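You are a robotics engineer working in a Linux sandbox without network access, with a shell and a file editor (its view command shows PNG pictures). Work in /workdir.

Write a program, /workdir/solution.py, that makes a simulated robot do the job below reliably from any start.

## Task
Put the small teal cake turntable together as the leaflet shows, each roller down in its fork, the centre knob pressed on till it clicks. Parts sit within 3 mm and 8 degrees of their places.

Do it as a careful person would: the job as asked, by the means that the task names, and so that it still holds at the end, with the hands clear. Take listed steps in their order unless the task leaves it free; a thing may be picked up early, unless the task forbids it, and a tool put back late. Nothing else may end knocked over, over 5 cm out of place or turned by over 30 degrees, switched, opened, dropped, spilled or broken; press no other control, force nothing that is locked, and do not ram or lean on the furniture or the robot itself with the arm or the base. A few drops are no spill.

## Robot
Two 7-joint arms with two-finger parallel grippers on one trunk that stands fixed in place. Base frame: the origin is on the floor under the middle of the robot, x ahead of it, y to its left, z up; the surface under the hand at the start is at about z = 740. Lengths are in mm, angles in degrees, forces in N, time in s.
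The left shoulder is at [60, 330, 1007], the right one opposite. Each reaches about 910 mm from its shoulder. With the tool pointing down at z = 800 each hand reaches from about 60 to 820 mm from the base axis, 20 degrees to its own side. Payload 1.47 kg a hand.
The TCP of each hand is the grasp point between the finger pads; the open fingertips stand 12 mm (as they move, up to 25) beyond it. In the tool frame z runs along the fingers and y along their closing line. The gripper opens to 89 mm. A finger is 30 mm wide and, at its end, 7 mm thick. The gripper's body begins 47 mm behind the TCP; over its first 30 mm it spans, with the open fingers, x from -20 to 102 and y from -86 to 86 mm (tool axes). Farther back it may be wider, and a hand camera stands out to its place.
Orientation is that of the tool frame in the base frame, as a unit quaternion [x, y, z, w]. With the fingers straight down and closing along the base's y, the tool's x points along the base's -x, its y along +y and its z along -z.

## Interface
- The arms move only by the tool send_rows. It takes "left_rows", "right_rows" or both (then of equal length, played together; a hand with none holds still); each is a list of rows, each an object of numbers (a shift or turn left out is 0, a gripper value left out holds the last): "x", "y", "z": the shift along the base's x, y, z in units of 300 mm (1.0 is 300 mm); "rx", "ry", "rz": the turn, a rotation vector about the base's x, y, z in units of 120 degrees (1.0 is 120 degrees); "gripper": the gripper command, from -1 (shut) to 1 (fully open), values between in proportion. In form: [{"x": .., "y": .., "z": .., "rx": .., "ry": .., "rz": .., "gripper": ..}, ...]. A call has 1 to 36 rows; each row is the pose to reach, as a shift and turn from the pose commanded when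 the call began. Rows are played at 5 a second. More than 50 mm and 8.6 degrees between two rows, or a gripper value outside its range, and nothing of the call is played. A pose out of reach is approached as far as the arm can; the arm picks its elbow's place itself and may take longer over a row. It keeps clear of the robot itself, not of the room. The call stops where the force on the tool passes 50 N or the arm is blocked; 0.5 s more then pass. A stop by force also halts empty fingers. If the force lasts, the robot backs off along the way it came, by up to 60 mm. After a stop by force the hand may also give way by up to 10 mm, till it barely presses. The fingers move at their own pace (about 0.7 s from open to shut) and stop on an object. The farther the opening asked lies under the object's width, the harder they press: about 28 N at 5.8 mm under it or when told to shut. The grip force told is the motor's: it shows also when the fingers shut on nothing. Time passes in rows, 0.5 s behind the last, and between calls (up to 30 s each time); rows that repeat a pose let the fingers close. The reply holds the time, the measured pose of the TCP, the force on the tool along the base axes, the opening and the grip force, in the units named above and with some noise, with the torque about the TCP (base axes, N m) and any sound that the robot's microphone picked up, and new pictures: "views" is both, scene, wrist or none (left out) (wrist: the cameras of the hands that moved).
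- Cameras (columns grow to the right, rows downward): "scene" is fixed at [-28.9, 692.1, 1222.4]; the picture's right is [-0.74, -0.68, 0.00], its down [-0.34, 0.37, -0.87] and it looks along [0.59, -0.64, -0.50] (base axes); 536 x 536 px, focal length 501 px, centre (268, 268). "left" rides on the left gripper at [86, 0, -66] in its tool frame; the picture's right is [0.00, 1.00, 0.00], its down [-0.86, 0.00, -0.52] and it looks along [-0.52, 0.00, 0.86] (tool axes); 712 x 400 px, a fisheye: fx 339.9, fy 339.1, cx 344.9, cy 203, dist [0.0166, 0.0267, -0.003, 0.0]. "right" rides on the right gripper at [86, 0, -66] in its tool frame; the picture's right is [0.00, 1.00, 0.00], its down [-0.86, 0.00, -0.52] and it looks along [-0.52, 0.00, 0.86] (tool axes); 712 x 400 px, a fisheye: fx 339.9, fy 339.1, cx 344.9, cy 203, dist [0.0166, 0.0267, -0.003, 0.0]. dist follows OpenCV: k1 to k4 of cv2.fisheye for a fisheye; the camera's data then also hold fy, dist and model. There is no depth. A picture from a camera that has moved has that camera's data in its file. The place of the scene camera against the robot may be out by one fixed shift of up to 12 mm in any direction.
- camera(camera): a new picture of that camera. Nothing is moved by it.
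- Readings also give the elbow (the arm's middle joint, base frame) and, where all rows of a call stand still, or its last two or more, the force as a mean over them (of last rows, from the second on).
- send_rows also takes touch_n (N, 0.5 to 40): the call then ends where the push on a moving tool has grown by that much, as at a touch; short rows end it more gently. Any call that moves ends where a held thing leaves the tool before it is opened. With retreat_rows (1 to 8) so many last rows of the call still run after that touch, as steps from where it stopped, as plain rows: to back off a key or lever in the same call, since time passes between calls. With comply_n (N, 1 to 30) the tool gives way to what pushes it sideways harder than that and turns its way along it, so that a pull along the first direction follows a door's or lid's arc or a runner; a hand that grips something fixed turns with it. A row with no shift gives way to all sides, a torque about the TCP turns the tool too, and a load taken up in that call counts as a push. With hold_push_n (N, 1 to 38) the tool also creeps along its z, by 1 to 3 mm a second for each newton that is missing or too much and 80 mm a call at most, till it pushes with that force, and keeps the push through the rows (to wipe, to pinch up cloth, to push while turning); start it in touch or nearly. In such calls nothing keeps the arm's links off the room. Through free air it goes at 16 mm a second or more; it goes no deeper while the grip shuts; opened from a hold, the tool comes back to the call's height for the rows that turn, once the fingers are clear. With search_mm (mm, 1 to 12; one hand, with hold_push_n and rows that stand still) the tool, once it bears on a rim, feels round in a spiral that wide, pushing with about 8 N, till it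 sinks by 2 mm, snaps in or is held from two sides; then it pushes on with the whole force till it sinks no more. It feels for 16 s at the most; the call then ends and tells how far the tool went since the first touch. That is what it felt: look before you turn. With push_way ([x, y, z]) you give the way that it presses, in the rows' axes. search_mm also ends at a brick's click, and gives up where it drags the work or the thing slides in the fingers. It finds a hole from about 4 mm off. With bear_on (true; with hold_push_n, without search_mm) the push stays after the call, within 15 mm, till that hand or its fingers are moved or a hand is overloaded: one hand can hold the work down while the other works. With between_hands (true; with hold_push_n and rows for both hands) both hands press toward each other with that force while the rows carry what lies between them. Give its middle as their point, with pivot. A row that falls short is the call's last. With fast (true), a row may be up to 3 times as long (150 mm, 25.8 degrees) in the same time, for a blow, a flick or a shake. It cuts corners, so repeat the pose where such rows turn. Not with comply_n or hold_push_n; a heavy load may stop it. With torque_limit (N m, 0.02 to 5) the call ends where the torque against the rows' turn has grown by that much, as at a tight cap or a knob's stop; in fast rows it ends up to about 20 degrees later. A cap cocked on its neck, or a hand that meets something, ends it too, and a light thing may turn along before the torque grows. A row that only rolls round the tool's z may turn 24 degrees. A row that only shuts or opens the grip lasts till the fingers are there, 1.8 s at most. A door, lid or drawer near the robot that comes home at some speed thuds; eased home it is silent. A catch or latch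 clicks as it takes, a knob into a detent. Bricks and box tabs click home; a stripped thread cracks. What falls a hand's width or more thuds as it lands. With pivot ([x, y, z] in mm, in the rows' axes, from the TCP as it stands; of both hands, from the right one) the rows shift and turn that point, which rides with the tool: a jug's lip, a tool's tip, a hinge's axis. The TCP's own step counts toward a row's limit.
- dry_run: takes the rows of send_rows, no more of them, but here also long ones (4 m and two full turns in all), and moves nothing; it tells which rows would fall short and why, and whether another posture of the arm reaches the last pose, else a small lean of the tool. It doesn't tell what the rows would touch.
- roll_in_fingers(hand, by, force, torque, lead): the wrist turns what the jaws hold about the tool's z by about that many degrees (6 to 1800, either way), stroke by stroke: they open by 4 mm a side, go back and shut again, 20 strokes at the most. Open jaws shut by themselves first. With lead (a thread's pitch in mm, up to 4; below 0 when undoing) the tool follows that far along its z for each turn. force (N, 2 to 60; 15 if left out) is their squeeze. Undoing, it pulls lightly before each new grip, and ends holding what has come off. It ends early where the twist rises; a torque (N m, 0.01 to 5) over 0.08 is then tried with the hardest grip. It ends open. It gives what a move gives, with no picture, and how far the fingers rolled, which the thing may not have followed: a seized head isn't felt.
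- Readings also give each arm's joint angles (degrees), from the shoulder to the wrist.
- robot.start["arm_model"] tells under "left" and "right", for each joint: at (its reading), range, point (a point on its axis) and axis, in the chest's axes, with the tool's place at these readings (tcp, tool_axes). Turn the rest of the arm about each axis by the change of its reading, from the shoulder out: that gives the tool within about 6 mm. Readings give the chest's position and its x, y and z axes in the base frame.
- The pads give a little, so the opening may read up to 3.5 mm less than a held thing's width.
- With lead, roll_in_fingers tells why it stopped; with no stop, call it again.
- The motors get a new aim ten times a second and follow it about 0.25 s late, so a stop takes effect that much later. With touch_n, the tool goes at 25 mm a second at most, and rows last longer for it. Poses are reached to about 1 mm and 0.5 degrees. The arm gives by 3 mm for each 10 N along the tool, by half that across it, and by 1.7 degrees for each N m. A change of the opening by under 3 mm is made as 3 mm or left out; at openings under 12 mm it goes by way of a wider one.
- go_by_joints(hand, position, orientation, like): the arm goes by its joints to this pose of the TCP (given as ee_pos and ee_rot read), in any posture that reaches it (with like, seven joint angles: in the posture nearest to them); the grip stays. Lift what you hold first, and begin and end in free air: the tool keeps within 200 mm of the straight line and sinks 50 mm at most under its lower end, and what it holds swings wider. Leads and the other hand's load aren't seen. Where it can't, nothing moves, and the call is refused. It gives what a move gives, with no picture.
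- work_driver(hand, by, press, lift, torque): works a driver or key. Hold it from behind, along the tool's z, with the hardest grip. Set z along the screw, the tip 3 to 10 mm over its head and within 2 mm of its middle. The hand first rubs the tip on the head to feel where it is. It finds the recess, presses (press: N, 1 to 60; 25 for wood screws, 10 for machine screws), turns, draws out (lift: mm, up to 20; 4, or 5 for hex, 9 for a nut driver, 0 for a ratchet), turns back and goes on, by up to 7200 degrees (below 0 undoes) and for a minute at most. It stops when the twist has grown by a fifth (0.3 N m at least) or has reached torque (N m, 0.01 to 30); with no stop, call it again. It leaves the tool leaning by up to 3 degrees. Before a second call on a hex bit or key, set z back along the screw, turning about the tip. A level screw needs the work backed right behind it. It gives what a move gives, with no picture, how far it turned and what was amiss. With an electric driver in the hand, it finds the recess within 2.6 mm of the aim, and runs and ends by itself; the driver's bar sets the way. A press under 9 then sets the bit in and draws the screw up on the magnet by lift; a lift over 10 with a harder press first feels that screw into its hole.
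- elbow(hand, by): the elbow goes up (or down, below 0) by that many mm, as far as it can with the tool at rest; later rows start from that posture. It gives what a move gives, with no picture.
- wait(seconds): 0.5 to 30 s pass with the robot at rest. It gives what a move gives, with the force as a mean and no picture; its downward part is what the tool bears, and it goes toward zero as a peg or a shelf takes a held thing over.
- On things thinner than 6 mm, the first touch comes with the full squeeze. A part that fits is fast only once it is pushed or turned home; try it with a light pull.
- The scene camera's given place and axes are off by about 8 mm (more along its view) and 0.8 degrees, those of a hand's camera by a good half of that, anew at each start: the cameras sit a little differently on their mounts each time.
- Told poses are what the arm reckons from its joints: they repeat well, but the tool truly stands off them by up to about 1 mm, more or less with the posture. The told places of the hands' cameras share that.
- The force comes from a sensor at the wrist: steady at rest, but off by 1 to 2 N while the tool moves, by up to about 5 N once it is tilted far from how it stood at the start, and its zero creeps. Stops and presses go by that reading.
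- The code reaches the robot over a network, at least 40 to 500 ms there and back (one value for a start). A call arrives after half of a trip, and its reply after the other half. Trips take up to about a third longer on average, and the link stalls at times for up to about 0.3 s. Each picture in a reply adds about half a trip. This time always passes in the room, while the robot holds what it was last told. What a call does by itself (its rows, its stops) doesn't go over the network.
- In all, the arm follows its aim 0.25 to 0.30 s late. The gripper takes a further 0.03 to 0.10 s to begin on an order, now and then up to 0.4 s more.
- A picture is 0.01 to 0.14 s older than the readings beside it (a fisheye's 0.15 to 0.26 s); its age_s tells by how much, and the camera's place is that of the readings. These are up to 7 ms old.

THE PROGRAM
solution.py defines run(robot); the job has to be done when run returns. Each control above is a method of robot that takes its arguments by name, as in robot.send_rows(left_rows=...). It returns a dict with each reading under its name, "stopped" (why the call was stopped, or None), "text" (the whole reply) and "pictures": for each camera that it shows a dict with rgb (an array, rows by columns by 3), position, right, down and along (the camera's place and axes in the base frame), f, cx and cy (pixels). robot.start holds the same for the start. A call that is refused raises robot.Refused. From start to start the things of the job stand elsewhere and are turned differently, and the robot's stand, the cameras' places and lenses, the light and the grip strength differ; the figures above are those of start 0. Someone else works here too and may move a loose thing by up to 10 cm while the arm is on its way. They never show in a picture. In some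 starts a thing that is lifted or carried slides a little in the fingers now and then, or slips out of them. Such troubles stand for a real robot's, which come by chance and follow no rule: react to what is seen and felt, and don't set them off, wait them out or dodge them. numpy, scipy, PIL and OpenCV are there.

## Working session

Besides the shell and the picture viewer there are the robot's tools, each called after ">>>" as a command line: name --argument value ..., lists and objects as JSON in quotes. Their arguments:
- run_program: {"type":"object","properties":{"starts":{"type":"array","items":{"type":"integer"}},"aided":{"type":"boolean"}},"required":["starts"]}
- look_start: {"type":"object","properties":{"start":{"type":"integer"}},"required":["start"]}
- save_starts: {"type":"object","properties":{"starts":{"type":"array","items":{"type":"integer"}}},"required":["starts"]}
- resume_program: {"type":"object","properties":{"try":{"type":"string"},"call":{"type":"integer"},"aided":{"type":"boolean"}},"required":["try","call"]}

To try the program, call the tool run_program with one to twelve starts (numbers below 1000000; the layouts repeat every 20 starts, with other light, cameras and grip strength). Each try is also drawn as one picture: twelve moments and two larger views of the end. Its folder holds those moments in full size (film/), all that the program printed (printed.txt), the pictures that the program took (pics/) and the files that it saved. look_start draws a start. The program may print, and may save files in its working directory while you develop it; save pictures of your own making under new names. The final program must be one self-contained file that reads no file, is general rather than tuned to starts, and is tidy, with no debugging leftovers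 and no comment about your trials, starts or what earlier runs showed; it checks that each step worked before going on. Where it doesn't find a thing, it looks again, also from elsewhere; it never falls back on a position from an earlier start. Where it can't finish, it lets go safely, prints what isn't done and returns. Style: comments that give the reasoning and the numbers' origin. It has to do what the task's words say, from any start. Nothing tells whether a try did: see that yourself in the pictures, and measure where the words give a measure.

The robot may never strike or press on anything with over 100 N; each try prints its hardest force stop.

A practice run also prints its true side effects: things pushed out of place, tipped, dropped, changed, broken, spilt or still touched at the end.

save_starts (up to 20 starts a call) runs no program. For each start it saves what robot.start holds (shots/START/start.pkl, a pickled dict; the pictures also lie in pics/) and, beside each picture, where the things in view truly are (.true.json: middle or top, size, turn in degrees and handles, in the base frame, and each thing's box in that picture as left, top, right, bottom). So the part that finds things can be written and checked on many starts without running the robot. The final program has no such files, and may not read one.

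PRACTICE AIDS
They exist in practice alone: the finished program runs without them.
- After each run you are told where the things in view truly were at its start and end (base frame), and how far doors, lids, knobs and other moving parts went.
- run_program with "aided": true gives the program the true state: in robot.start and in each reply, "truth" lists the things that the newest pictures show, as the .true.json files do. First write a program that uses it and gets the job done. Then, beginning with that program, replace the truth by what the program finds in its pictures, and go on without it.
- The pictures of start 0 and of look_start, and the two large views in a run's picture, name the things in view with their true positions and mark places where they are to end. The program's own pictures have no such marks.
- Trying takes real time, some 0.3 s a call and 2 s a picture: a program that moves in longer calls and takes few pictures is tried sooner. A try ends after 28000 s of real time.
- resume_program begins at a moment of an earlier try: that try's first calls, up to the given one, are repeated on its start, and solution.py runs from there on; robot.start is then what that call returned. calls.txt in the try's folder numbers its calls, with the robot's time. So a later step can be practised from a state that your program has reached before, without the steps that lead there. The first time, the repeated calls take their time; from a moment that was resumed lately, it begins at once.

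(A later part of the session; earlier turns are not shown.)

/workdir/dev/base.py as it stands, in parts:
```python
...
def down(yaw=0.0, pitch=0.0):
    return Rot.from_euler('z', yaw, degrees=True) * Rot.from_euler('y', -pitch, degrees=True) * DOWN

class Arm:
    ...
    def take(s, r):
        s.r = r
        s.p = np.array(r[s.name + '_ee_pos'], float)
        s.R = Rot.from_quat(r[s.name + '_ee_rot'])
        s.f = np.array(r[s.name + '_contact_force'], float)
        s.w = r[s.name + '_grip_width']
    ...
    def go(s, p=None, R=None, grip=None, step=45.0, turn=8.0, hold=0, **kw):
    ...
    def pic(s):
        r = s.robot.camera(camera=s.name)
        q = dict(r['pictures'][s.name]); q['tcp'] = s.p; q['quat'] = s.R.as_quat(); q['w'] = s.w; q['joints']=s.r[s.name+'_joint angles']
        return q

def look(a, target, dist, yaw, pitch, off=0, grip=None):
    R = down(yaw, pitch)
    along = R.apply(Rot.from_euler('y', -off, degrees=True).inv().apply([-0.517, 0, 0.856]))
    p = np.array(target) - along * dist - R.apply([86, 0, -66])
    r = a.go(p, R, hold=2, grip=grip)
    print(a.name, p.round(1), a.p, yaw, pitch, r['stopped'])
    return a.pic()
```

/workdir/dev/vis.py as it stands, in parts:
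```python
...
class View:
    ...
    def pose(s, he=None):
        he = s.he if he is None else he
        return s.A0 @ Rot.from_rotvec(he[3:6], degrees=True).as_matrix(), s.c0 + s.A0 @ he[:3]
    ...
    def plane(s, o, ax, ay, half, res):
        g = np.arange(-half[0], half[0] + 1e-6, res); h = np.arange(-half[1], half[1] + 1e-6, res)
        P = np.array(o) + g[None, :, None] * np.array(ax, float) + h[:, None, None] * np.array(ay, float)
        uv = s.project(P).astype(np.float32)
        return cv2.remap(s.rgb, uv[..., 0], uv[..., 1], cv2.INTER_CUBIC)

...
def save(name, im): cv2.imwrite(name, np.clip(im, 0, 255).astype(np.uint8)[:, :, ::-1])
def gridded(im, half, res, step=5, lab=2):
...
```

View /workdir/dev/a.png

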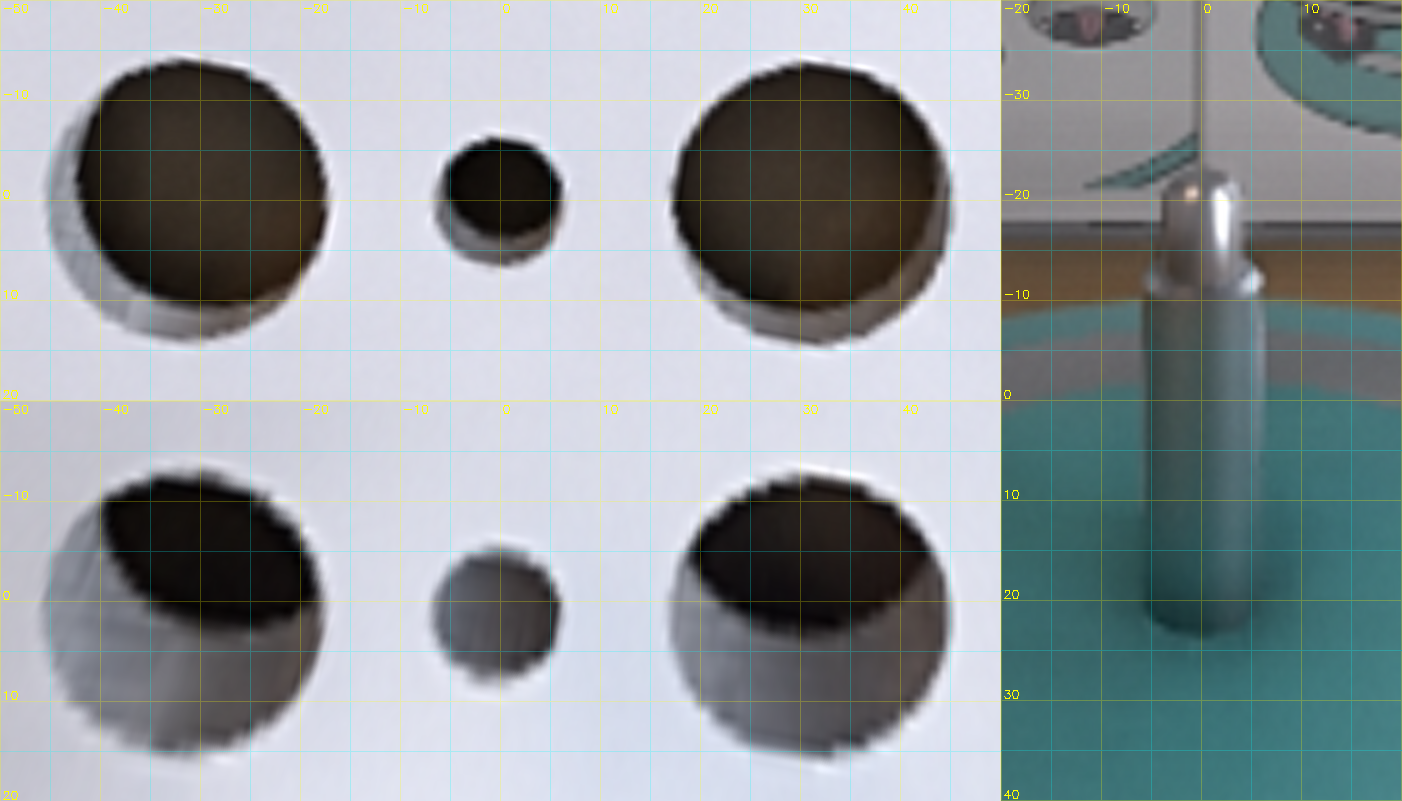

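```bash
cd /workdir
cat > dev/ex3.py <<'EOF'
def tip(w): return 12 + math.sqrt(55**2 - (35.47 - (88.7 - w) / 2)**2) - 42.04
def show(a, tag):
    print(tag, a.p, a.f, a.r[a.name+'_torque'], 'w', a.w, a.r[a.name+'_grip_force'], a.r['stopped'], a.r.get('sound'), a.r[a.name+'_joint angles'])
def run(robot):
    L, Rr = Arm(robot, 'left'), Arm(robot, 'right')
    T = {t['name']: np.array(t['centre']) for t in robot.start['truth']}
    out = {}
    Rr.go([350, -380, 1050])
    out['plat'] = look(L, T['small platter'], 230, 0, 0)
    L.go([450, 100, 900])
    for i, (d, yaw, pitch, off) in enumerate([(150,0,-31,0),(115,0,-10,8),(115,0,20,15),(115,0,45,20),(115,90,45,20),(120,90,-10,8),(110,90,20,15)]):
        out[f'cage{i}'] = look(L, T['roller cage'], d, yaw, pitch, off); L.go(L.p+[0,0,30])
    L.go(L.p+[0,0,40], down(0))
    for n in ('bronze bush', 'centre knob'):
        for i, (d, yaw, pitch, off) in enumerate([(130,0,-31,0),(110,0,0,10),(100,0,45,20)]):
            out[f'{n[-4:]}{i}'] = look(L, T[n], d, yaw, pitch, off)
    L.go([450, 100, 900], down(0))
    L.go([560, 353, 900], down(0))
    for i, (d, yaw, pitch, off) in enumerate([(120,0,-20,5),(110,0,0,10),(100,0,45,20)]):
        out[f'roll{i}'] = look(L, [623,353,759], d, yaw, pitch, off)
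    L.go([560, 353, 900], down(0))
    out['platside'] = look(L, [365,342,750], 110, 0, 45, 20)
    L.go([400, 225, 850], down(0))
    for g in (60, 22):
        L.go([385, 215, 775], grip=g, hold=4)
        L.go([385, 215, 755], touch_n=3, step=3); show(L, f'touch {g} {tip(g):.1f}')
        print(L.r['text'][:900])
        L.go(L.p + [0, 0, 20])
    c = np.array([456.95, 341.74, 757.8]); R = down(9.7, -45)
    p = c - [0, 0, 5.5] - R.apply([-15, 0, tip(36)])
    L.go([385, 215, 850]); L.go(p + [0, 0, 40], R, grip=45, hold=2); L.go(p + [0, 0, 12], hold=2); out['g0'] = L.pic()
    L.go(p, touch_n=4, step=3); show(L, 'in'); L.go(p, hold=2); show(L, f'in {p}')
    L.go(grip=0); show(L, 'shut'); out['g1'] = L.pic()
    L.go(p + [0, 0, 20], step=5, hold=3); show(L, 'up'); out['g2'] = L.pic()
    L.take(robot.wait(seconds=10)); show(L, 'wait'); out['g3'] = L.pic()
    print(L.r['text'][:400])
    L.go(p, touch_n=4, step=3); show(L, 'down')
    L.go(grip=45); L.go(p + [0, 0, 40])
    pickle.dump(out, open('ex.pkl', 'wb'))
EOF
cat dev/base.py dev/ex3.py > solution.py
```

```text
(no output)
```

>>> run_program --starts '[0]' --aided true

```text
start 0: the program ran to its end; ended at 103 s after 71 calls; force stops 0; side effects: none; picture: runs/005_start0/film.png
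truly, at the start (base frame, mm): turntable foot middle [503.0, 128.0, 771.0], turned -84.0 degrees; bronze bush middle [404.0, 7.0, 749.0], turned -75.0 degrees; roller cage middle [487.0, -100.0, 749.0], turned -1.0 degrees; turntable roller middle [623.0, 407.0, 759.0], turned -90.0 degrees; turntable roller middle [623.0, 353.0, 759.0], turned -90.0 degrees; turntable roller middle [622.0, 299.0, 759.0], turned -90.0 degrees; turntable roller middle [681.0, 379.0, 759.0], turned -90.0 degrees; turntable roller middle [680.0, 325.0, 759.0], turned -90.0 degrees; small platter middle [457.0, 342.0, 749.0], turned 100.0 degrees; centre knob middle [485.0, 5.0, 747.0], turned 159.0 degrees; turntable leaflet middle [719.0, 25.0, 883.0], turned -90.0 degrees; cocoa tin middle [382.0, 580.0, 804.0], turned -90.0 degrees; silicone seal middle [545.0, -329.0, 784.0], turned -90.0 degrees; roller holder middle [652.0, 353.0, 746.0], turned -90.0 degrees; nozzle holder middle [545.0, -365.0, 762.0], turned -90.0 degrees; star nozzle middle [545.0, -399.0, 774.0], turned -90.0 degrees
truly, at the end (base frame, mm): turntable foot middle [503.0, 128.0, 771.0], turned -84.0 degrees; bronze bush middle [404.0, 7.0, 749.0], turned -75.0 degrees; roller cage middle [487.0, -100.0, 749.0], turned -1.0 degrees; turntable roller middle [623.0, 407.0, 759.0], turned -90.0 degrees; turntable roller middle [623.0, 353.0, 759.0], turned -90.0 degrees; turntable roller middle [622.0, 299.0, 759.0], turned -90.0 degrees; turntable roller middle [681.0, 379.0, 759.0], turned -90.0 degrees; turntable roller middle [680.0, 325.0, 759.0], turned -90.0 degrees; small platter middle [457.0, 342.0, 749.0], turned 100.0 degrees; centre knob middle [485.0, 5.0, 747.0], turned 159.0 degrees;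 roller holder middle [652.0, 353.0, 746.0], turned -90.0 degrees; cocoa tin middle [382.0, 580.0, 804.0], turned -90.0 degrees; nozzle ring middle [435.0, -410.0, 751.0], turned -90.0 degrees; silicone seal middle [545.0, -329.0, 784.0], turned -90.0 degrees; star nozzle middle [545.0, -399.0, 774.0], turned -90.0 degrees; finger grip middle [415.0, -530.0, 753.0], turned -90.0 degrees
uch as was asked; the commanded pose now lies on the row's line, as far along as the tool got
touch 22 24.9 [385.2 215.4 765.1] [-0.5  0.   1.3] [0.02, -0.04, 0.0] w 22.0 0.3 stopped in row 5 (left hand): the force on the tool changed by as much as was asked; the commanded pose now lies on the row's line, as far along as the tool got None [74.5, 52.3, -74.8, 130.3, -113.6, -56.7, -43.6]
time: 78.5
left_ee_pos: [385.2, 215.4, 765.1]
left_ee_rot: [0.003, 1.0, -0.002, -0.003]
left_contact_force: [-0.5, 0.0, 1.3]
left_torque: [0.02, -0.04, 0.0]
left_grip_width: 22.0
left_grip_force: 0.3
left_joint angles: [74.5, 52.3, -74.8, 130.3, -113.6, -56.7, -43.6]
left_elbow: [173.1, 112.0, 1175.0]
right_ee_pos: [350.9, -380.0, 1048.3]
right_ee_rot: [-0.001, 1.0, -0.001, 0.0]
right_contact_force: [0.2, 0.7, 0.2]
right_torque: [-0.11, 0.02, 0.0]
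right_grip_width: 88.7
right_grip_force: 0.1
right_joint angles: [19.6, -39.7, -21.0, 135.2, -13.4, 82.7, -175.2]
right_elbow: [-74.0, -397.9, 1264.0]
left joints allow a turn about the tool's z of: [190.0, -220.0]
chest position: [0.0, 0.2, 1007.1]
chest axes: [[1.0, 0.0, 0.0], [0.0, 1.0, 0.0], [0.0, 0.0, 1.0]]
hardest press of base, trunk or arm so far: 69 N
stops so far: 1
stopped in row 5 (left hand): the force on the tool changed by as muc
in [453.6 330.6 821.3] [-0.4 -0.6  0.8] [0.05, -0.07, -0.09] w 44.8 0.1 None None [-2.4, 62.6, -0.5, 62.5, -175.4, -94.7, 4.6]
in [463.36140135 342.8359209  780.01759503] [453.7 330.6 820.4] [-0.3 -0.6  1. ] [0.05, -0.08, -0.09] w 44.8 0.1 None None [-2.4, 62.7, -0.5, 62.4, -175.4, -94.7, 4.6]
shut [453.7 330.5 819. ] [-0.1 -0.6  1. ] [0.05, -0.07, -0.09] w 0.0 22.5 None None [-2.4, 62.9, -0.6, 62.4, -175.4, -94.5, 4.6]
up [452.8 331.4 817.8] [-0.5 -0.5  0.9] [0.04, -0.1, -0.08] w 0.0 22.5 None None [-2.4, 62.8, -0.6, 62.7, -175.4, -94.3, 4.5]
wait [452.9 331.3 817.9] [-0.4 -0.6  0.9] [0.05, -0.09, -0.08] w 0.0 22.3 None None [-2.4, 62.8, -0.6, 62.7, -175.4, -94.3, 4.5]
time: 99.7
left_ee_pos: [452.9, 331.3, 817.9]
left_ee_rot: [-0.071, 0.937, -0.029, -0.34]
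left_contact_force: [-0.4, -0.6, 0.9]
left_mean force: [-0.38, -0.62, 0.93]
left_torque: [0.05, -0.09, -0.08]
left_grip_width: 0.0
left_grip_force: 22.3
left_joint angles: [-2.4, 62.8, -0.6, 62.7, -175.4, -94.3, 4.5]
left_elbow: [343.8, 342.9, 1094.1]
right_ee_pos: [350.9, -380.0, 1048.3]
right_ee_rot: [-0.00
down [453.9 332.  817. ] [-0.5 -0.5  1.2] [0.05, -0.12, -0.07] w 0.0 22.0 None None [-2.8, 63.5, -0.6, 61.7, -175.1, -94.9, 4.5]
```

```bash
cd /workdir; sed -n 1,50p runs/005_start0/printed.txt | cut -c1-330; python3 -c "
import pickle
o=pickle.load(open('runs/005_start0/ex.pkl','rb'))
for k,v in o.items(): print(k,v['joints'])"
```

```text
left [424.1 342.  879.9] [423.9 342.4 880. ] 0 0 None
left [ 526.4 -100.   798.1] [520.9 -88.8 802.4] 0 -31 None
left [ 534.1 -100.   781.1] [ 533.6 -100.8  781.3] 0 -10 None
left [ 522.6 -100.   809.3] [522.8 -99.4 807.5] 0 20 None
left [ 499.  -100.   827.2] [ 499.6 -100.3  828.1] 0 45 None
left [487.  -88.  827.2] [487.  -87.5 829. ] 90 45 None
left [487.  -54.  785.9] [487.  -54.3 785.2] 90 -10 None
left [487.  -61.5 805.2] [487.5 -61.4 805.3] 90 20 None
left [443.4   7.  778.1] [443.1   7.1 778.1] 0 -31 None
left [450.3   7.  785.6] [450.6   6.5 784.6] 0 0 None
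left [428.4   7.  818.9] [428.2   7.8 819.4] 0 45 None
left [524.4   5.  776.1] [524.4   4.4 775.9] 0 -31 None
left [531.3   5.  783.6] [531.3   5.3 783.7] 0 0 None
left [509.4   5.  816.9] [509.    4.3 817.1] 0 45 None
STOP left stopped in row 5 (left hand): the arm was blocked (hand on something outside); the commanded pose is now the measured one
left [668.4 353.  786.9] [638.8 356.  803.6] 0 -20 stopped in row 5 (left hand): the arm was blocked (hand on something outside); the commanded pose is now the measured one
left [669.3 353.  795.6] [669.4 354.9 796.3] 0 0 None
left [647.4 353.  828.9] [647.1 352.2 829.5] 0 45 None
left [381.1 342.  825.4] [381.6 341.9 824.7] 0 45 None
STOP left stopped in row 7 (left hand): the force on the tool changed by as much as was asked; the commanded pose now lies on the row's line, as far along as the tool got
touch 60 20.7 [385.2 215.3 761. ] [ 0.1 -0.2  0.9] [0.07, 0.04, 0.0] w 59.9 0.2 stopped in row 7 (left hand): the force on the tool changed by as much as was asked; the commanded pose now lies on the row's line, as far along as the tool got None [74.7, 53.1, -74.7, 130.6, -112.5, -56.5, -44.2]
time: 74.1
left_ee_pos: [385.2, 215.3, 761.0]
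left_ee_rot: [0.002, 1.0, 0.001, 0.0]
left_contact_force: [0.1, -0.2, 0.9]
left_torque: [0.07, 0.04, 0.0]
left_grip_width: 59.9
left_grip_force: 0.2
left_joint angles: [74.7, 53.1, -74.7, 130.6, -112.5, -56.5, -44.2]
left_elbow: [173.0, 109.0, 1171.9]
right_ee_pos: [350.8, -380.0, 1048.3]
right_ee_rot: [-0.001, 1.0, -0.001, 0.0]
right_contact_force: [0.2, 0.5, -0.3]
right_torque: [-0.09, 0.03, 0.0]
right_grip_width: 88.7
right_grip_force: 0.0
right_joint angles: [19.5, -39.7, -21.0, 135.2, -13.4, 82.7, -175.2]
right_elbow: [-74.0, -397.9, 1264.0]
left joints allow a turn about the tool's z of: [190.0, -220.0]
chest position: [0.0, 0.2, 1007.1]
chest axes: [[1.0, 0.0, 0.0], [0.0, 1.0, 0.0], [0.0, 0.0, 1.0]]
hardest press of base, trunk or arm so far: 69 N
stops so far: 1
stopped in row 7 (left hand): the force on the tool changed by as much as
STOP left stopped in row 5 (left hand): the force on the tool changed by as much as was asked; the commanded pose now lies on the row's line, as far along as the tool got
touch 22 24.9 [385.2 215.4 765.1] [-0.5  0.   1.3] [0.02, -0.04, 0.0] w 22.0 0.3 stopped in row 5 (left hand): the force on the tool changed by as much as was asked; the commanded pose now lies on the row's line, as far along as the tool got None [74.5, 52.3, -74.8, 130.3, -113.6, -56.7, -43.6]
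time: 78.5
left_ee_pos: [385.2, 215.4, 765.1]
left_ee_rot: [0.003, 1.0, -0.002, -0.003]
left_contact_force: [-0.5, 0.0, 1.3]
plat [47.0, -19.3, -48.4, 145.5, -19.0, 49.2, -167.1]
cage0 [37.6, 75.7, -10.8, 24.2, 26.8, 105.2, -146.1]
cage1 [50.7, 53.9, -17.3, 67.8, 21.7, 69.3, -150.3]
cage2 [74.3, 38.8, -31.8, 102.6, 7.5, 30.2, -135.1]
cage3 [104.2, 47.3, -57.8, 118.8, -8.0, 8.6, -107.3]
cage4 [65.4, 81.6, -50.8, 21.5, 14.5, 112.6, -55.9]
cage5 [70.1, 35.5, -33.3, 107.7, 40.8, 41.9, -77.7]
cage6 [75.9, 51.4, -41.4, 80.3, 17.5, 72.5, -54.6]
bush0 [46.9, 42.0, -18.1, 90.8, 27.7, 78.9, -162.7]
bush1 [65.0, 25.5, -26.2, 119.1, 17.5, 39.3, -152.5]
bush2 [125.4, 43.7, -73.0, 147.0, -9.6, -4.7, -103.5]
knob0 [36.0, 56.6, -12.2, 63.7, 23.2, 89.5, -159.9]
knob1 [52.9, 35.1, -20.9, 102.5, 17.0, 45.7, -156.4]
knob2 [104.6, 44.2, -62.2, 135.9, -2.6, -7.0, -117.2]
roll0 [-21.6, 50.8, 30.0, 73.1, -22.5, 80.5, -170.1]
roll1 [-27.1, 42.8, 31.3, 91.3, -26.2, 53.3, -166.8]
roll2 [22.1, 30.6, -34.8, 131.5, -37.8, -30.2, -139.8]
platside [71.3, 43.8, -84.5, 180.8, -38.9, -69.6, -136.0]
g0 [-2.1, 62.2, -0.4, 62.8, -175.6, -94.6, 4.8]
g1 [-2.4, 62.9, -0.6, 62.4, -175.4, -94.5, 4.6]
g2 [-2.4, 62.8, -0.6, 62.7, -175.4, -94.3, 4.5]
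g3 [-2.4, 62.8, -0.6, 62.7, -175.4, -94.3, 4.5]
```

```bash
cd /workdir/dev
cat > m1.py <<'EOF'
from vis import *
o=pickle.load(open('../runs/005_start0/ex.pkl','rb')); he=pickle.load(open('heL0.pkl','rb'))
def V(k):
    v=View(o[k]); v.he=he; v.rgb=255*(v.rgb/255)**0.55; return v
X,Y,Z=np.eye(3)
a=gridded(V('cage0').plane([487,-100,746],Y,X,(75,75),0.18),(75,75),0.18)
b=cv2.resize(V('cage3').rgb[::-1,::-1][30:238,150:560],None,fx=2,fy=2,interpolation=cv2.INTER_CUBIC)
c=cv2.resize(V('cage4').rgb[::-1,::-1][30:239,150:560],None,fx=2,fy=2,interpolation=cv2.INTER_CUBIC)
print(a.shape,b.shape,c.shape)
save('a.png',np.hstack([a,np.vstack([b,c])]))
EOF
python3 m1.py
```

```text
(834, 834, 3) (416, 820, 3) (418, 820, 3)
```

View /workdir/dev/a.png

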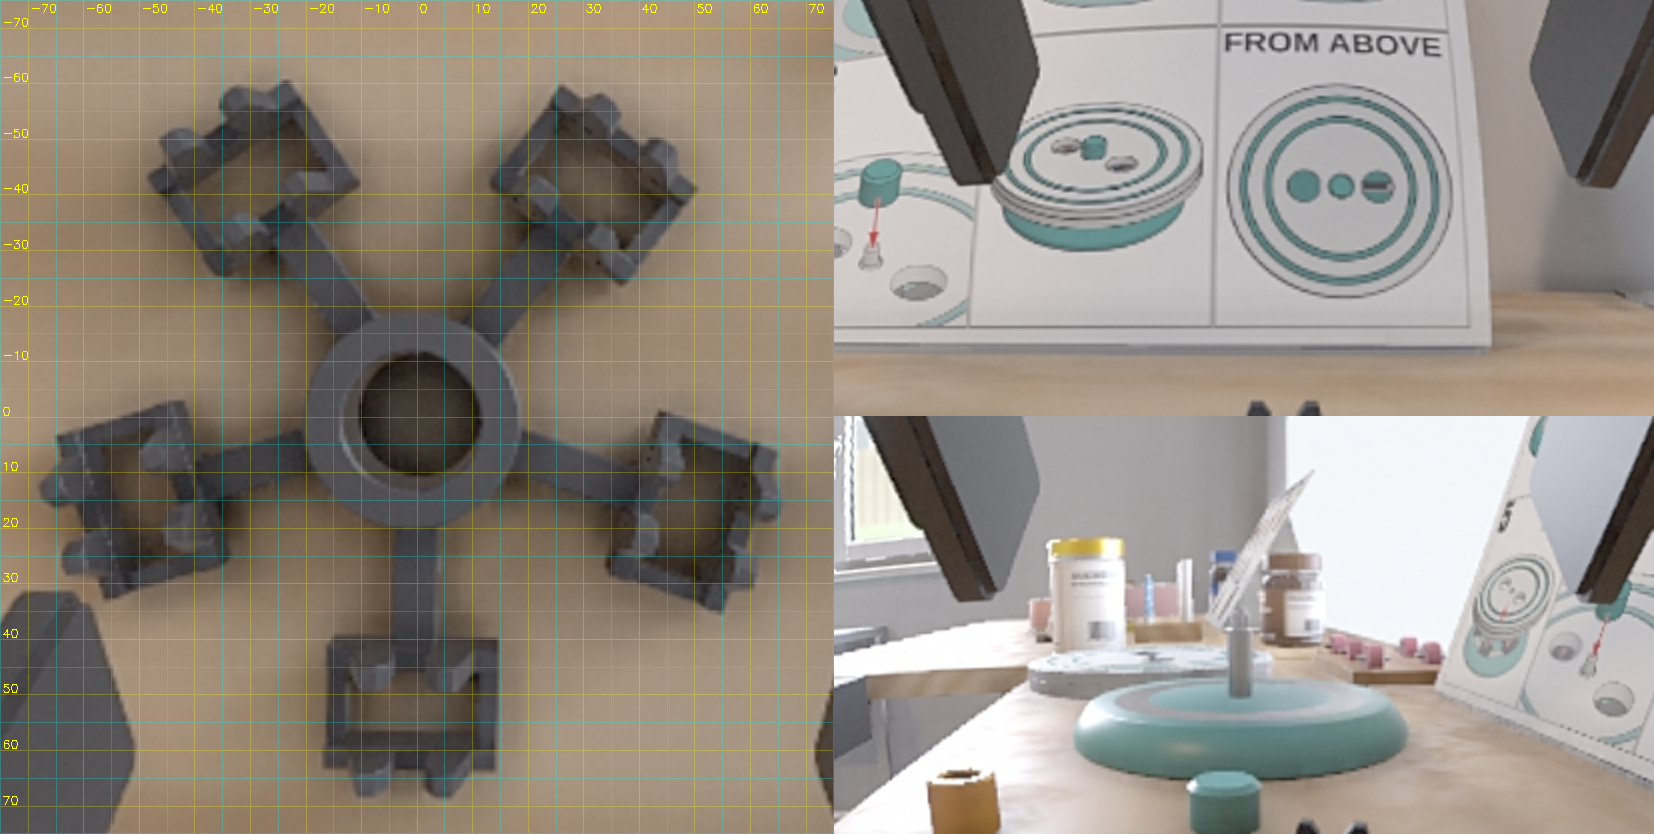

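```bash
cd /workdir/dev; cat > m1.py <<'EOF'
from vis import *
o=pickle.load(open('../runs/005_start0/ex.pkl','rb')); he=pickle.load(open('heL0.pkl','rb'))
def V(k):
    v=View(o[k]); v.he=he; v.rgb=255*(v.rgb/255)**0.55; return v
X,Y,Z=np.eye(3)
def up(k,y0): return cv2.resize(V(k).rgb[::-1,::-1][y0:y0+190,150:560],None,fx=2,fy=2,interpolation=cv2.INTER_CUBIC)
top=np.vstack([np.hstack([up('cage3',210),up('cage4',210)]),np.hstack([up('cage2',185),up('cage6',185)])])
g=lambda k,c,h=(20,15):gridded(V(k).plane(c,-Y,-Z,h,0.1),h,0.1)
bot=np.hstack([g('bush2',[404,7,750]),g('knob2',[485,5,750]),g('roll2',[623,353,760]),g('platside',[362,342,750])])
bot=np.pad(bot,((0,0),(0,top.shape[1]-bot.shape[1]),(0,0)))
save('a.png',np.vstack([top,bot]))
EOF
python3 m1.py
```

```text
(no output)
```

View /workdir/dev/a.png

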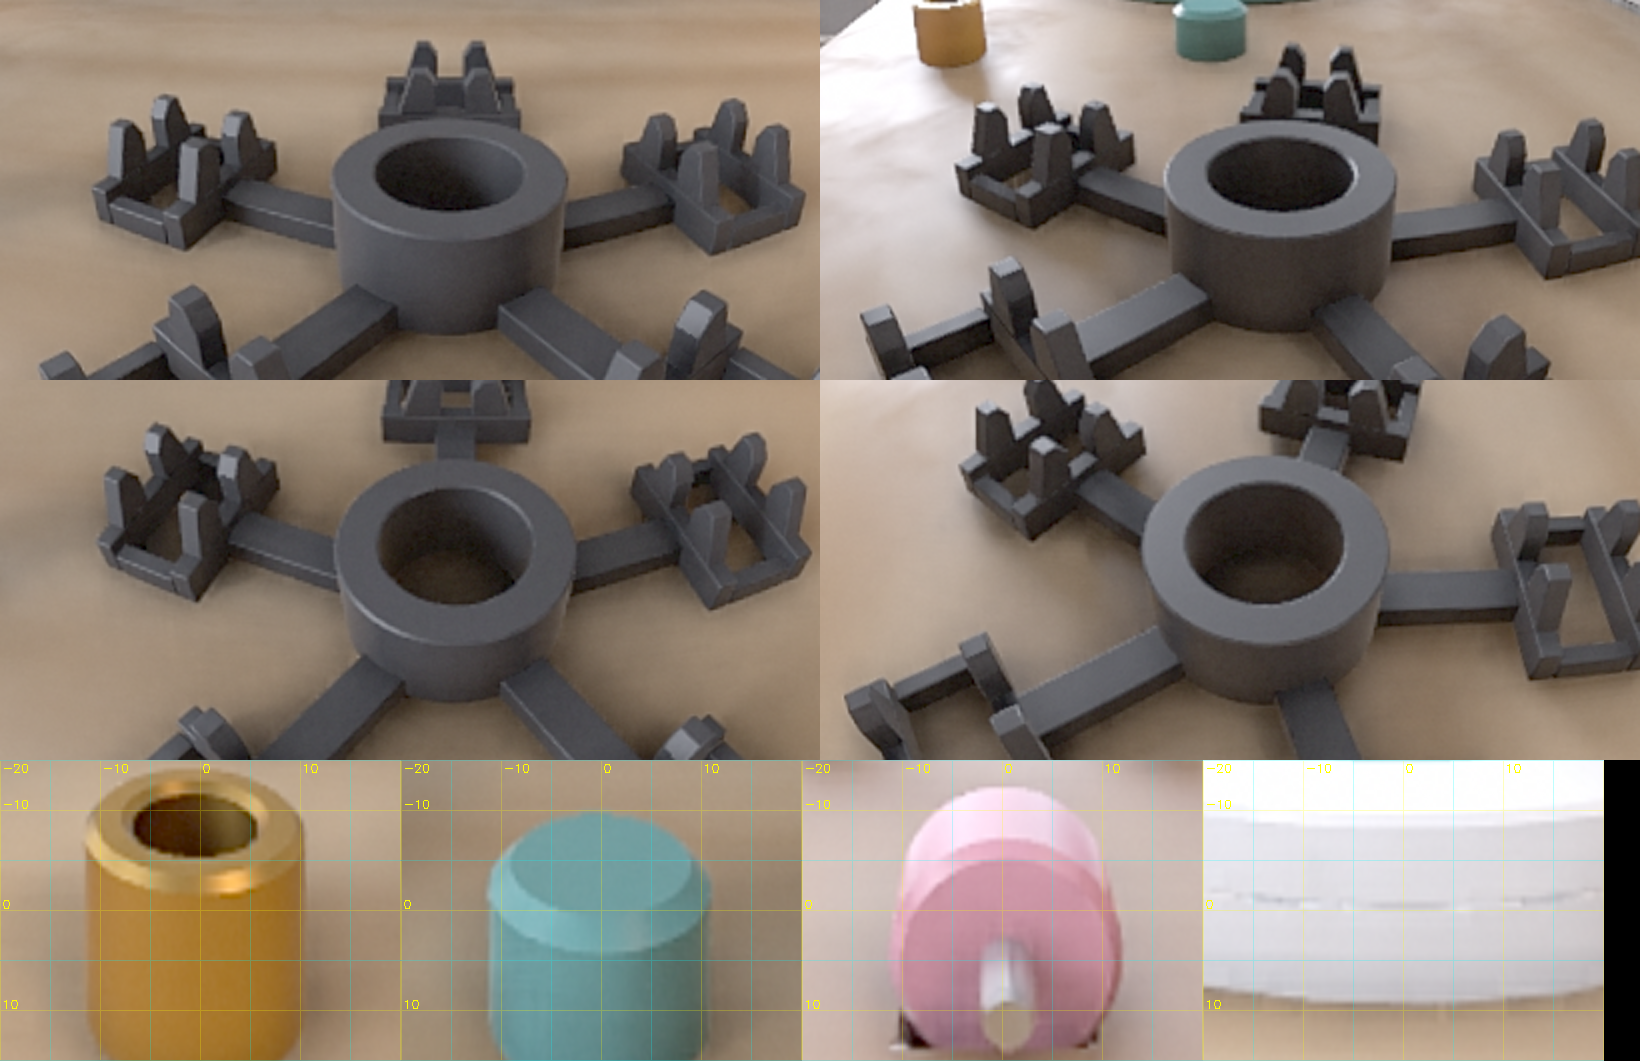

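```bash
cd /workdir/dev
cat > m3.py <<'EOF'
from vis import *
import json
X,Y,Z=np.eye(3)
ims=[]
for s in [1,3,5,8,10,12,17,19]:
    d=pickle.load(open(f'../shots/{s}/start.pkl','rb'))
    a=View(d['pictures']['left']).plane([550,150,740],-Y,-X,(550,350),1.4); b=View(d['pictures']['right']).plane([550,150,740],-Y,-X,(550,350),1.4)
    m=a.copy(); k=a.shape[1]//2; m[:,k:]=b[:,k:]
    m=gridded(m,(550,350),1.4,50,2); cv2.putText(m,str(s),(20,480),0,1,(0,0,255),2); ims.append(m[20:430])
save('a.png',np.vstack([np.hstack(ims[i:i+2]) for i in range(0,8,2)]))
EOF
python3 m3.py
```

```text
(no output)
```

View /workdir/dev/a.png

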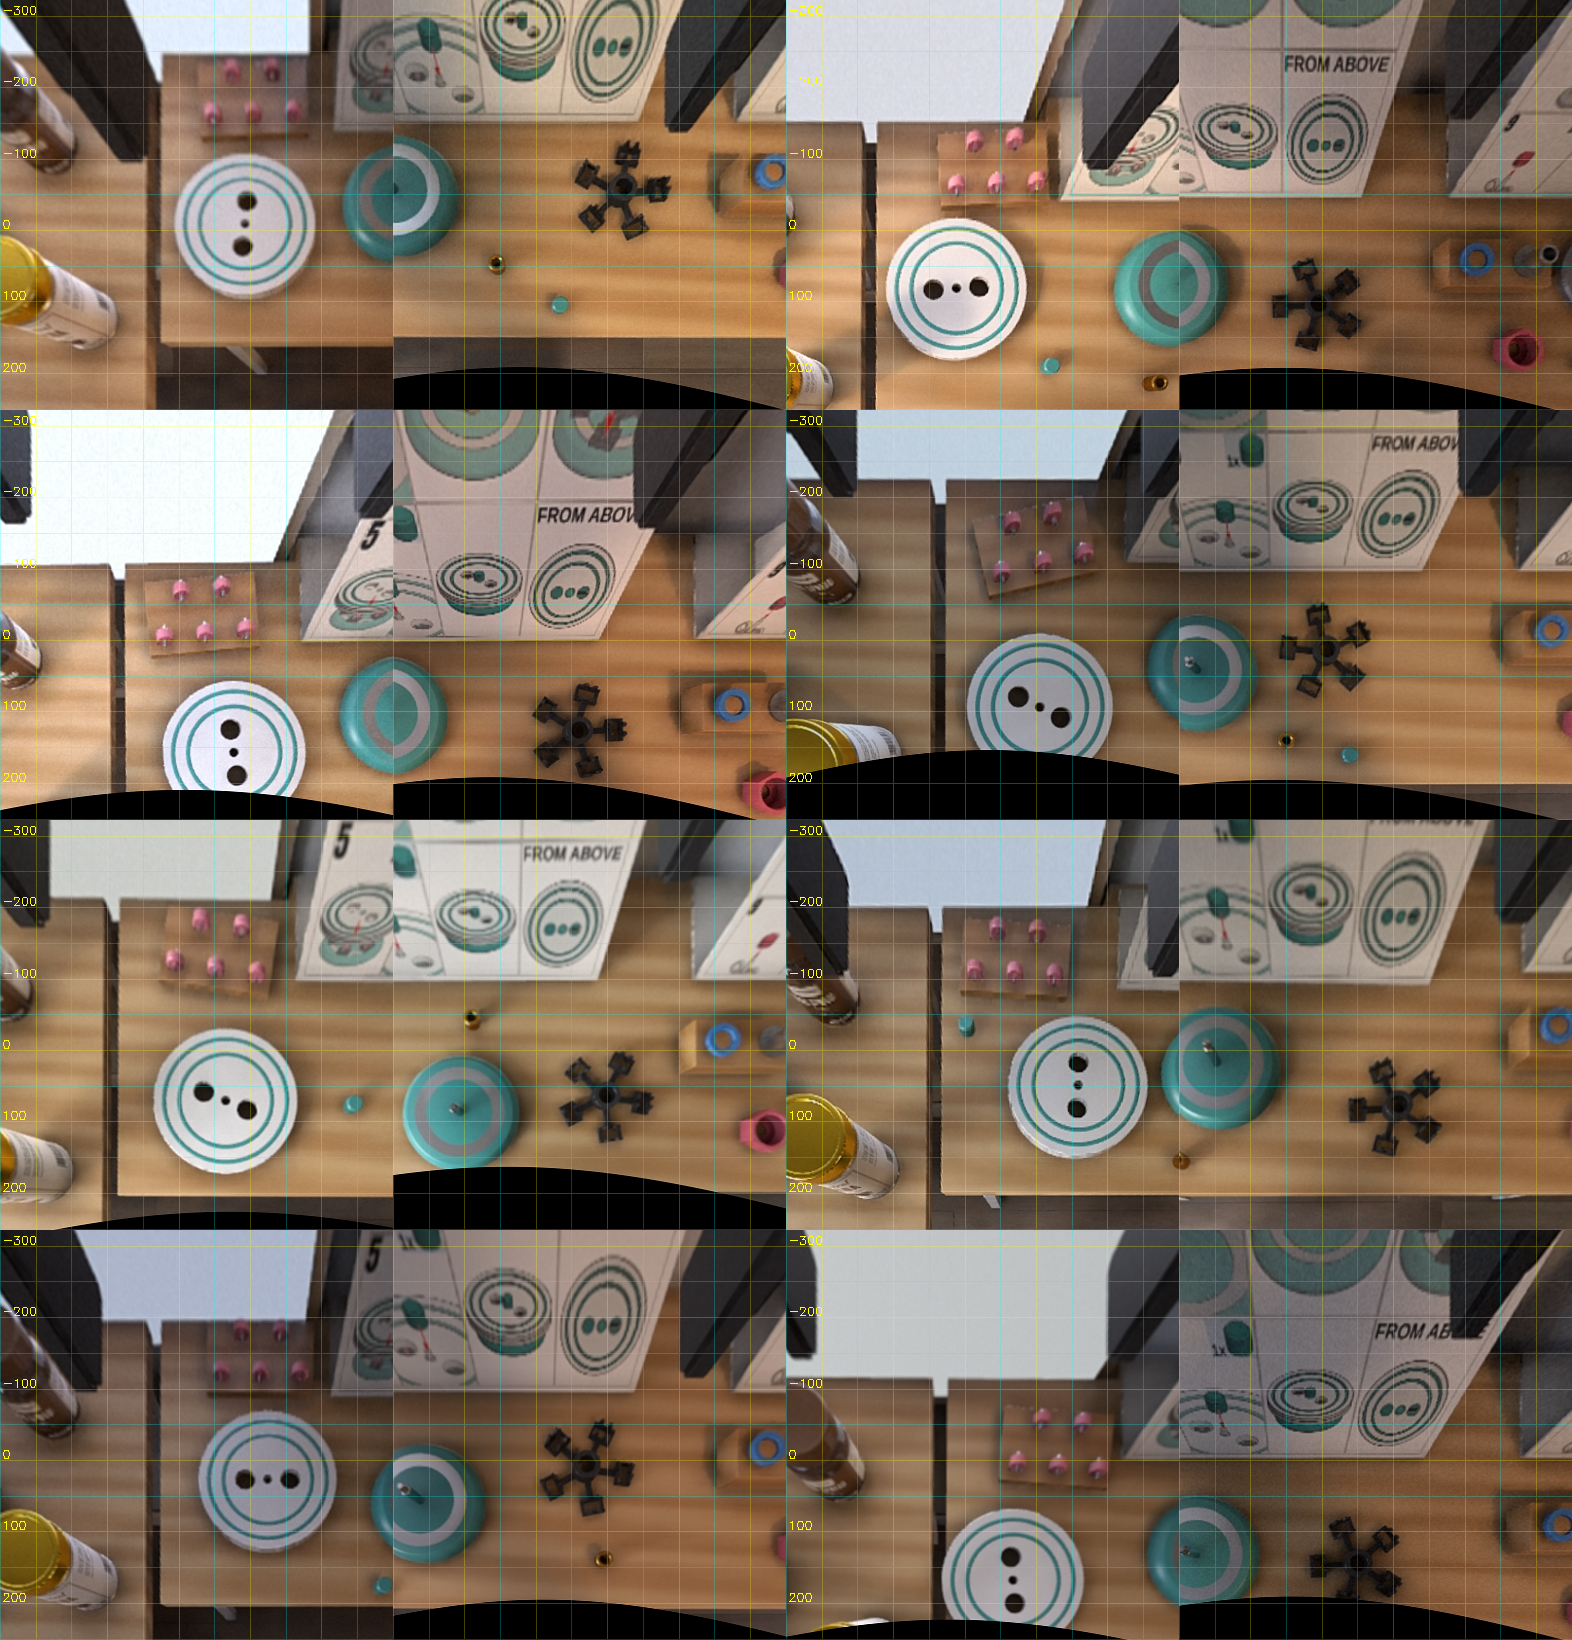

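View /workdir/runs/005_start0/film.png

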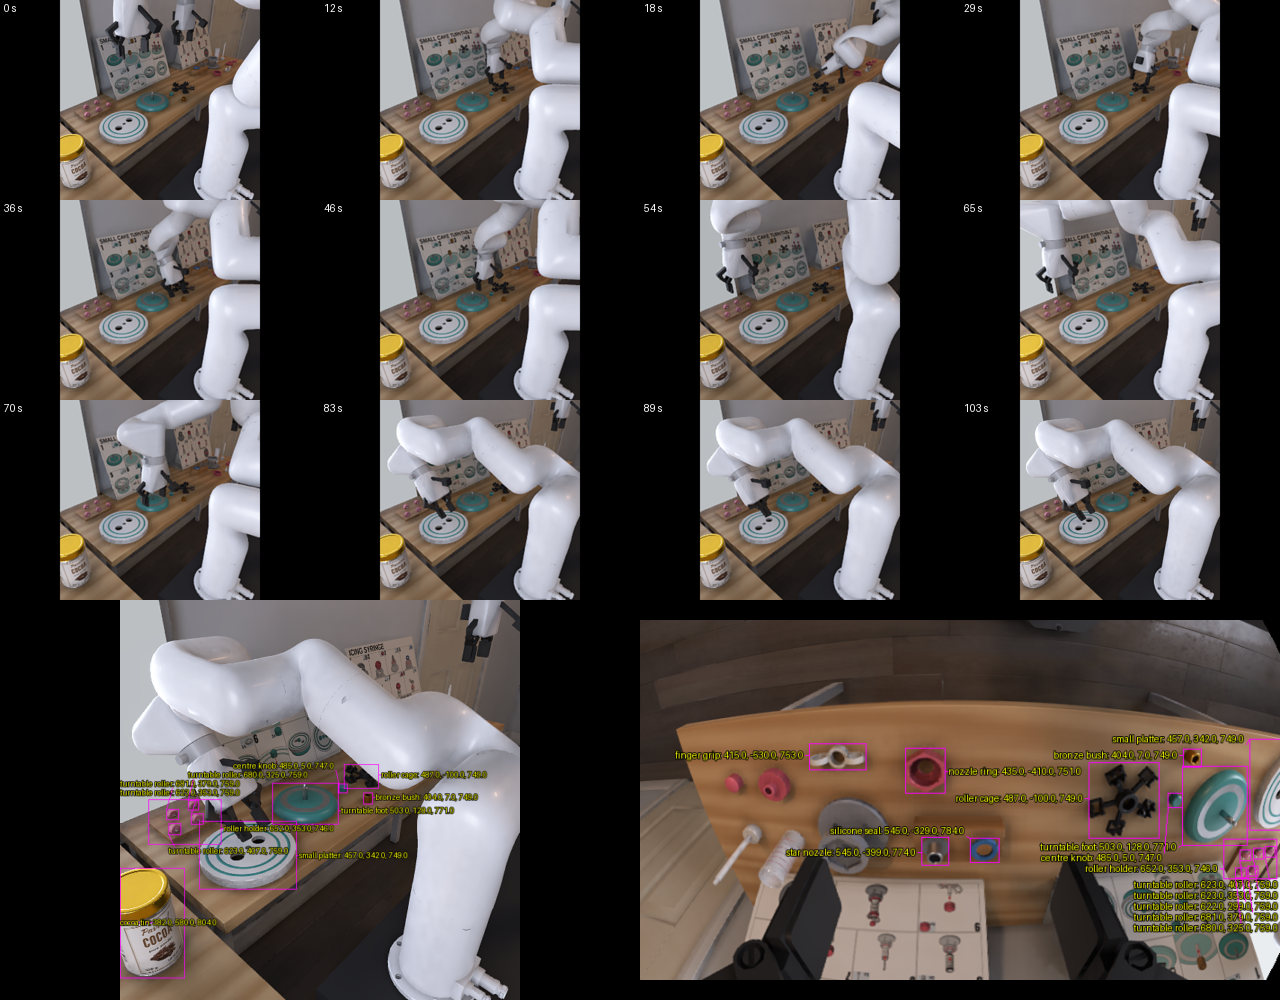

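```bash
cd /workdir/dev; ls ../runs/005_start0/film; cat > m1.py <<'EOF'
from vis import *
o=pickle.load(open('../runs/005_start0/ex.pkl','rb'))
print(o['roll0']['quat'],o['roll0']['tcp'],Rot.from_quat(o['roll0']['quat']).apply([0,0,1]))
save('a.png',np.hstack([o['roll0']['rgb'][::-1,::-1],o['roll2']['rgb'][::-1,::-1]]))
EOF
python3 m1.py
```

```text
00_0s.png
01_12s.png
02_18s.png
03_29s.png
04_36s.png
05_46s.png
06_54s.png
07_65s.png
08_70s.png
09_83s.png
10_89s.png
11_103s.png
[-0.0009996   0.987608    0.         -0.15693771] [638.8 356.  803.6] [-3.09985871e-01 -3.13750882e-04 -9.50741112e-01]
```

View /workdir/dev/a.png

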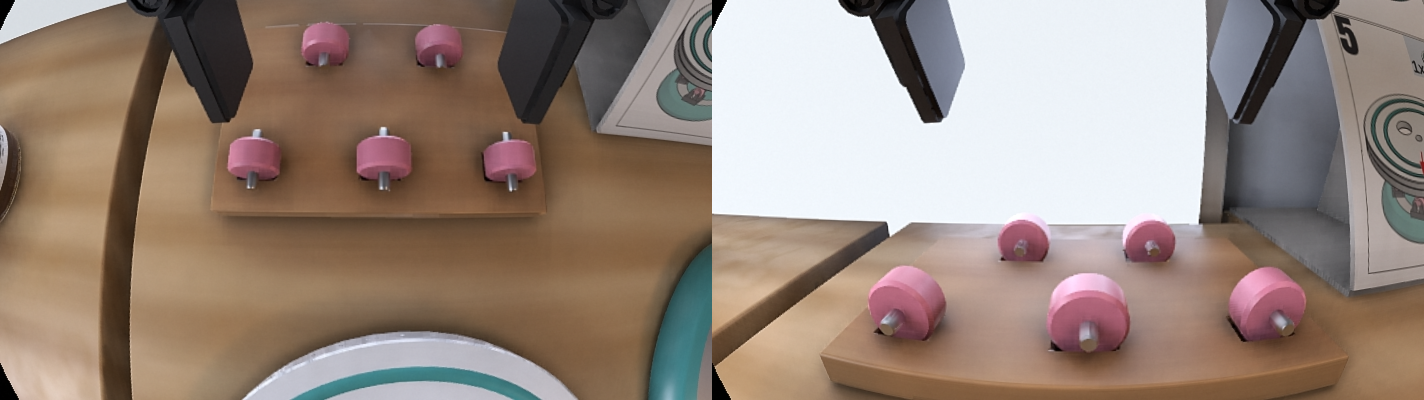

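```bash
cd /workdir/dev; cat > m4.py <<'EOF'
from vis import *
he=pickle.load(open('heL0.pkl','rb'))
X,Y,Z=np.eye(3)
o=pickle.load(open('../runs/005_start0/ex.pkl','rb')); o2=pickle.load(open('../runs/004_start0/ex.pkl','rb'))
L=[]
for p in [o['roll2'],o['platside'],o['cage4'],o2['Lfoot5'],o2['Lfoot4'],o2['Lplat10'],o['bush2'],o['knob2']]:
    v=View(p); v.he=he
    im=v.plane([790,300,830],-Y,-Z,(150,10),0.5); g=im.min(2).mean(0)
    d=g[:-4]-g[4:]; d[g[:-4]<190]=0; i=d.argmax(); y=300+150-(i+2)*0.5
    c=v.pose()[1]; print(c.round(),y,d[i].round())
    if d[i]>40: L.append((c[:2],np.array([790,y])-c[:2]))
A=[];b=[]
for c,d in L:
    n=np.array([-d[1],d[0]])/np.linalg.norm(d); A.append(n); b.append(n@c)
x=np.linalg.lstsq(np.array(A),np.array(b),rcond=None)[0]; print(x,np.array(A)@x-b)
EOF
python3 m4.py
```

```text
[544. 355. 812.] 262.0 182.0
[278. 344. 808.] 267.0 113.0
[ 469. -190.  812.] 449.0 0.0
[376. 130. 845.] 277.5 83.0
[398. 130. 877.] 359.5 55.0
[311. 345. 863.] 449.0 0.0
[325.  10. 802.] 167.0 51.0
[406.   7. 800.] 334.5 26.0
[758.17491134 259.16307727] [-13.85377105 -12.50456236  -6.62456043 -70.49730852  97.50018879]
```

```bash
cd /workdir
cat > dev/ex4.py <<'EOF'
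def tip(w): return 12 + math.sqrt(55**2 - (35.47 - (88.7 - w) / 2)**2) - 42.04
def show(a, tag):
    print(tag, a.p, a.f, a.r[a.name+'_torque'], 'w', a.w, a.r[a.name+'_grip_force'], (a.r['stopped'] or '')[:20], a.r.get('sound'), a.r[a.name+'_joint angles'])
def run(robot):
    L, Rr = Arm(robot, 'left'), Arm(robot, 'right')
    out = {}
    Rr.go([350, -380, 1050])
    c = np.array([456.95, 341.74, 757.8])
    for tilt, d in ((45, 5), (45, 7.5), (35, 6), (35, 4)):
        R = down(9.7, -tilt); t = math.radians(tilt)
        shift = R.apply([-1, 0, 0]); shift[2] = 0; shift /= np.linalg.norm(shift)
        half = d * (math.tan(t) + 1 / math.tan(t)) / 2
        w = 2 * (31 - math.sqrt(14**2 - half**2))
        p = c - [0, 0, d] + shift * d * (1 / math.tan(t) - math.tan(t)) / 2 - R.apply([-15, 0, tip(w)])
        print('---', tilt, d, w, p)
        L.go(p + [0, 0, 40], R, grip=w + 8, hold=2); L.go(p + [0, 0, 12], hold=2); out[f'a{tilt}{d}'] = L.pic()
        L.go(p, touch_n=4, step=3); L.go(p, hold=2); show(L, f'in')
        L.go(grip=0); show(L, 'shut')
        L.go(p + [0, 0, 15], step=5, hold=3); show(L, 'up'); out[f'b{tilt}{d}'] = L.pic()
        L.take(robot.wait(seconds=10)); show(L, 'wait'); out[f'c{tilt}{d}'] = L.pic()
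        L.go(p, touch_n=4, step=3); show(L, 'down')
        L.go(L.p, grip=w + 8); L.go(p + [0, 0, 40])
    print([k for k in L.r])
    L.go([600, 350, 900], down(0), grip=30)
    L.go([680, 350, 830])
    L.go([760, 350, 830], touch_n=4, step=3); show(L, 'wall'); print(L.r['text'][-300:])
    L.go([600, 350, 900])
    pickle.dump(out, open('ex.pkl', 'wb'))
EOF
cat dev/base.py dev/ex4.py > solution.py
```

```text
(no output)
```

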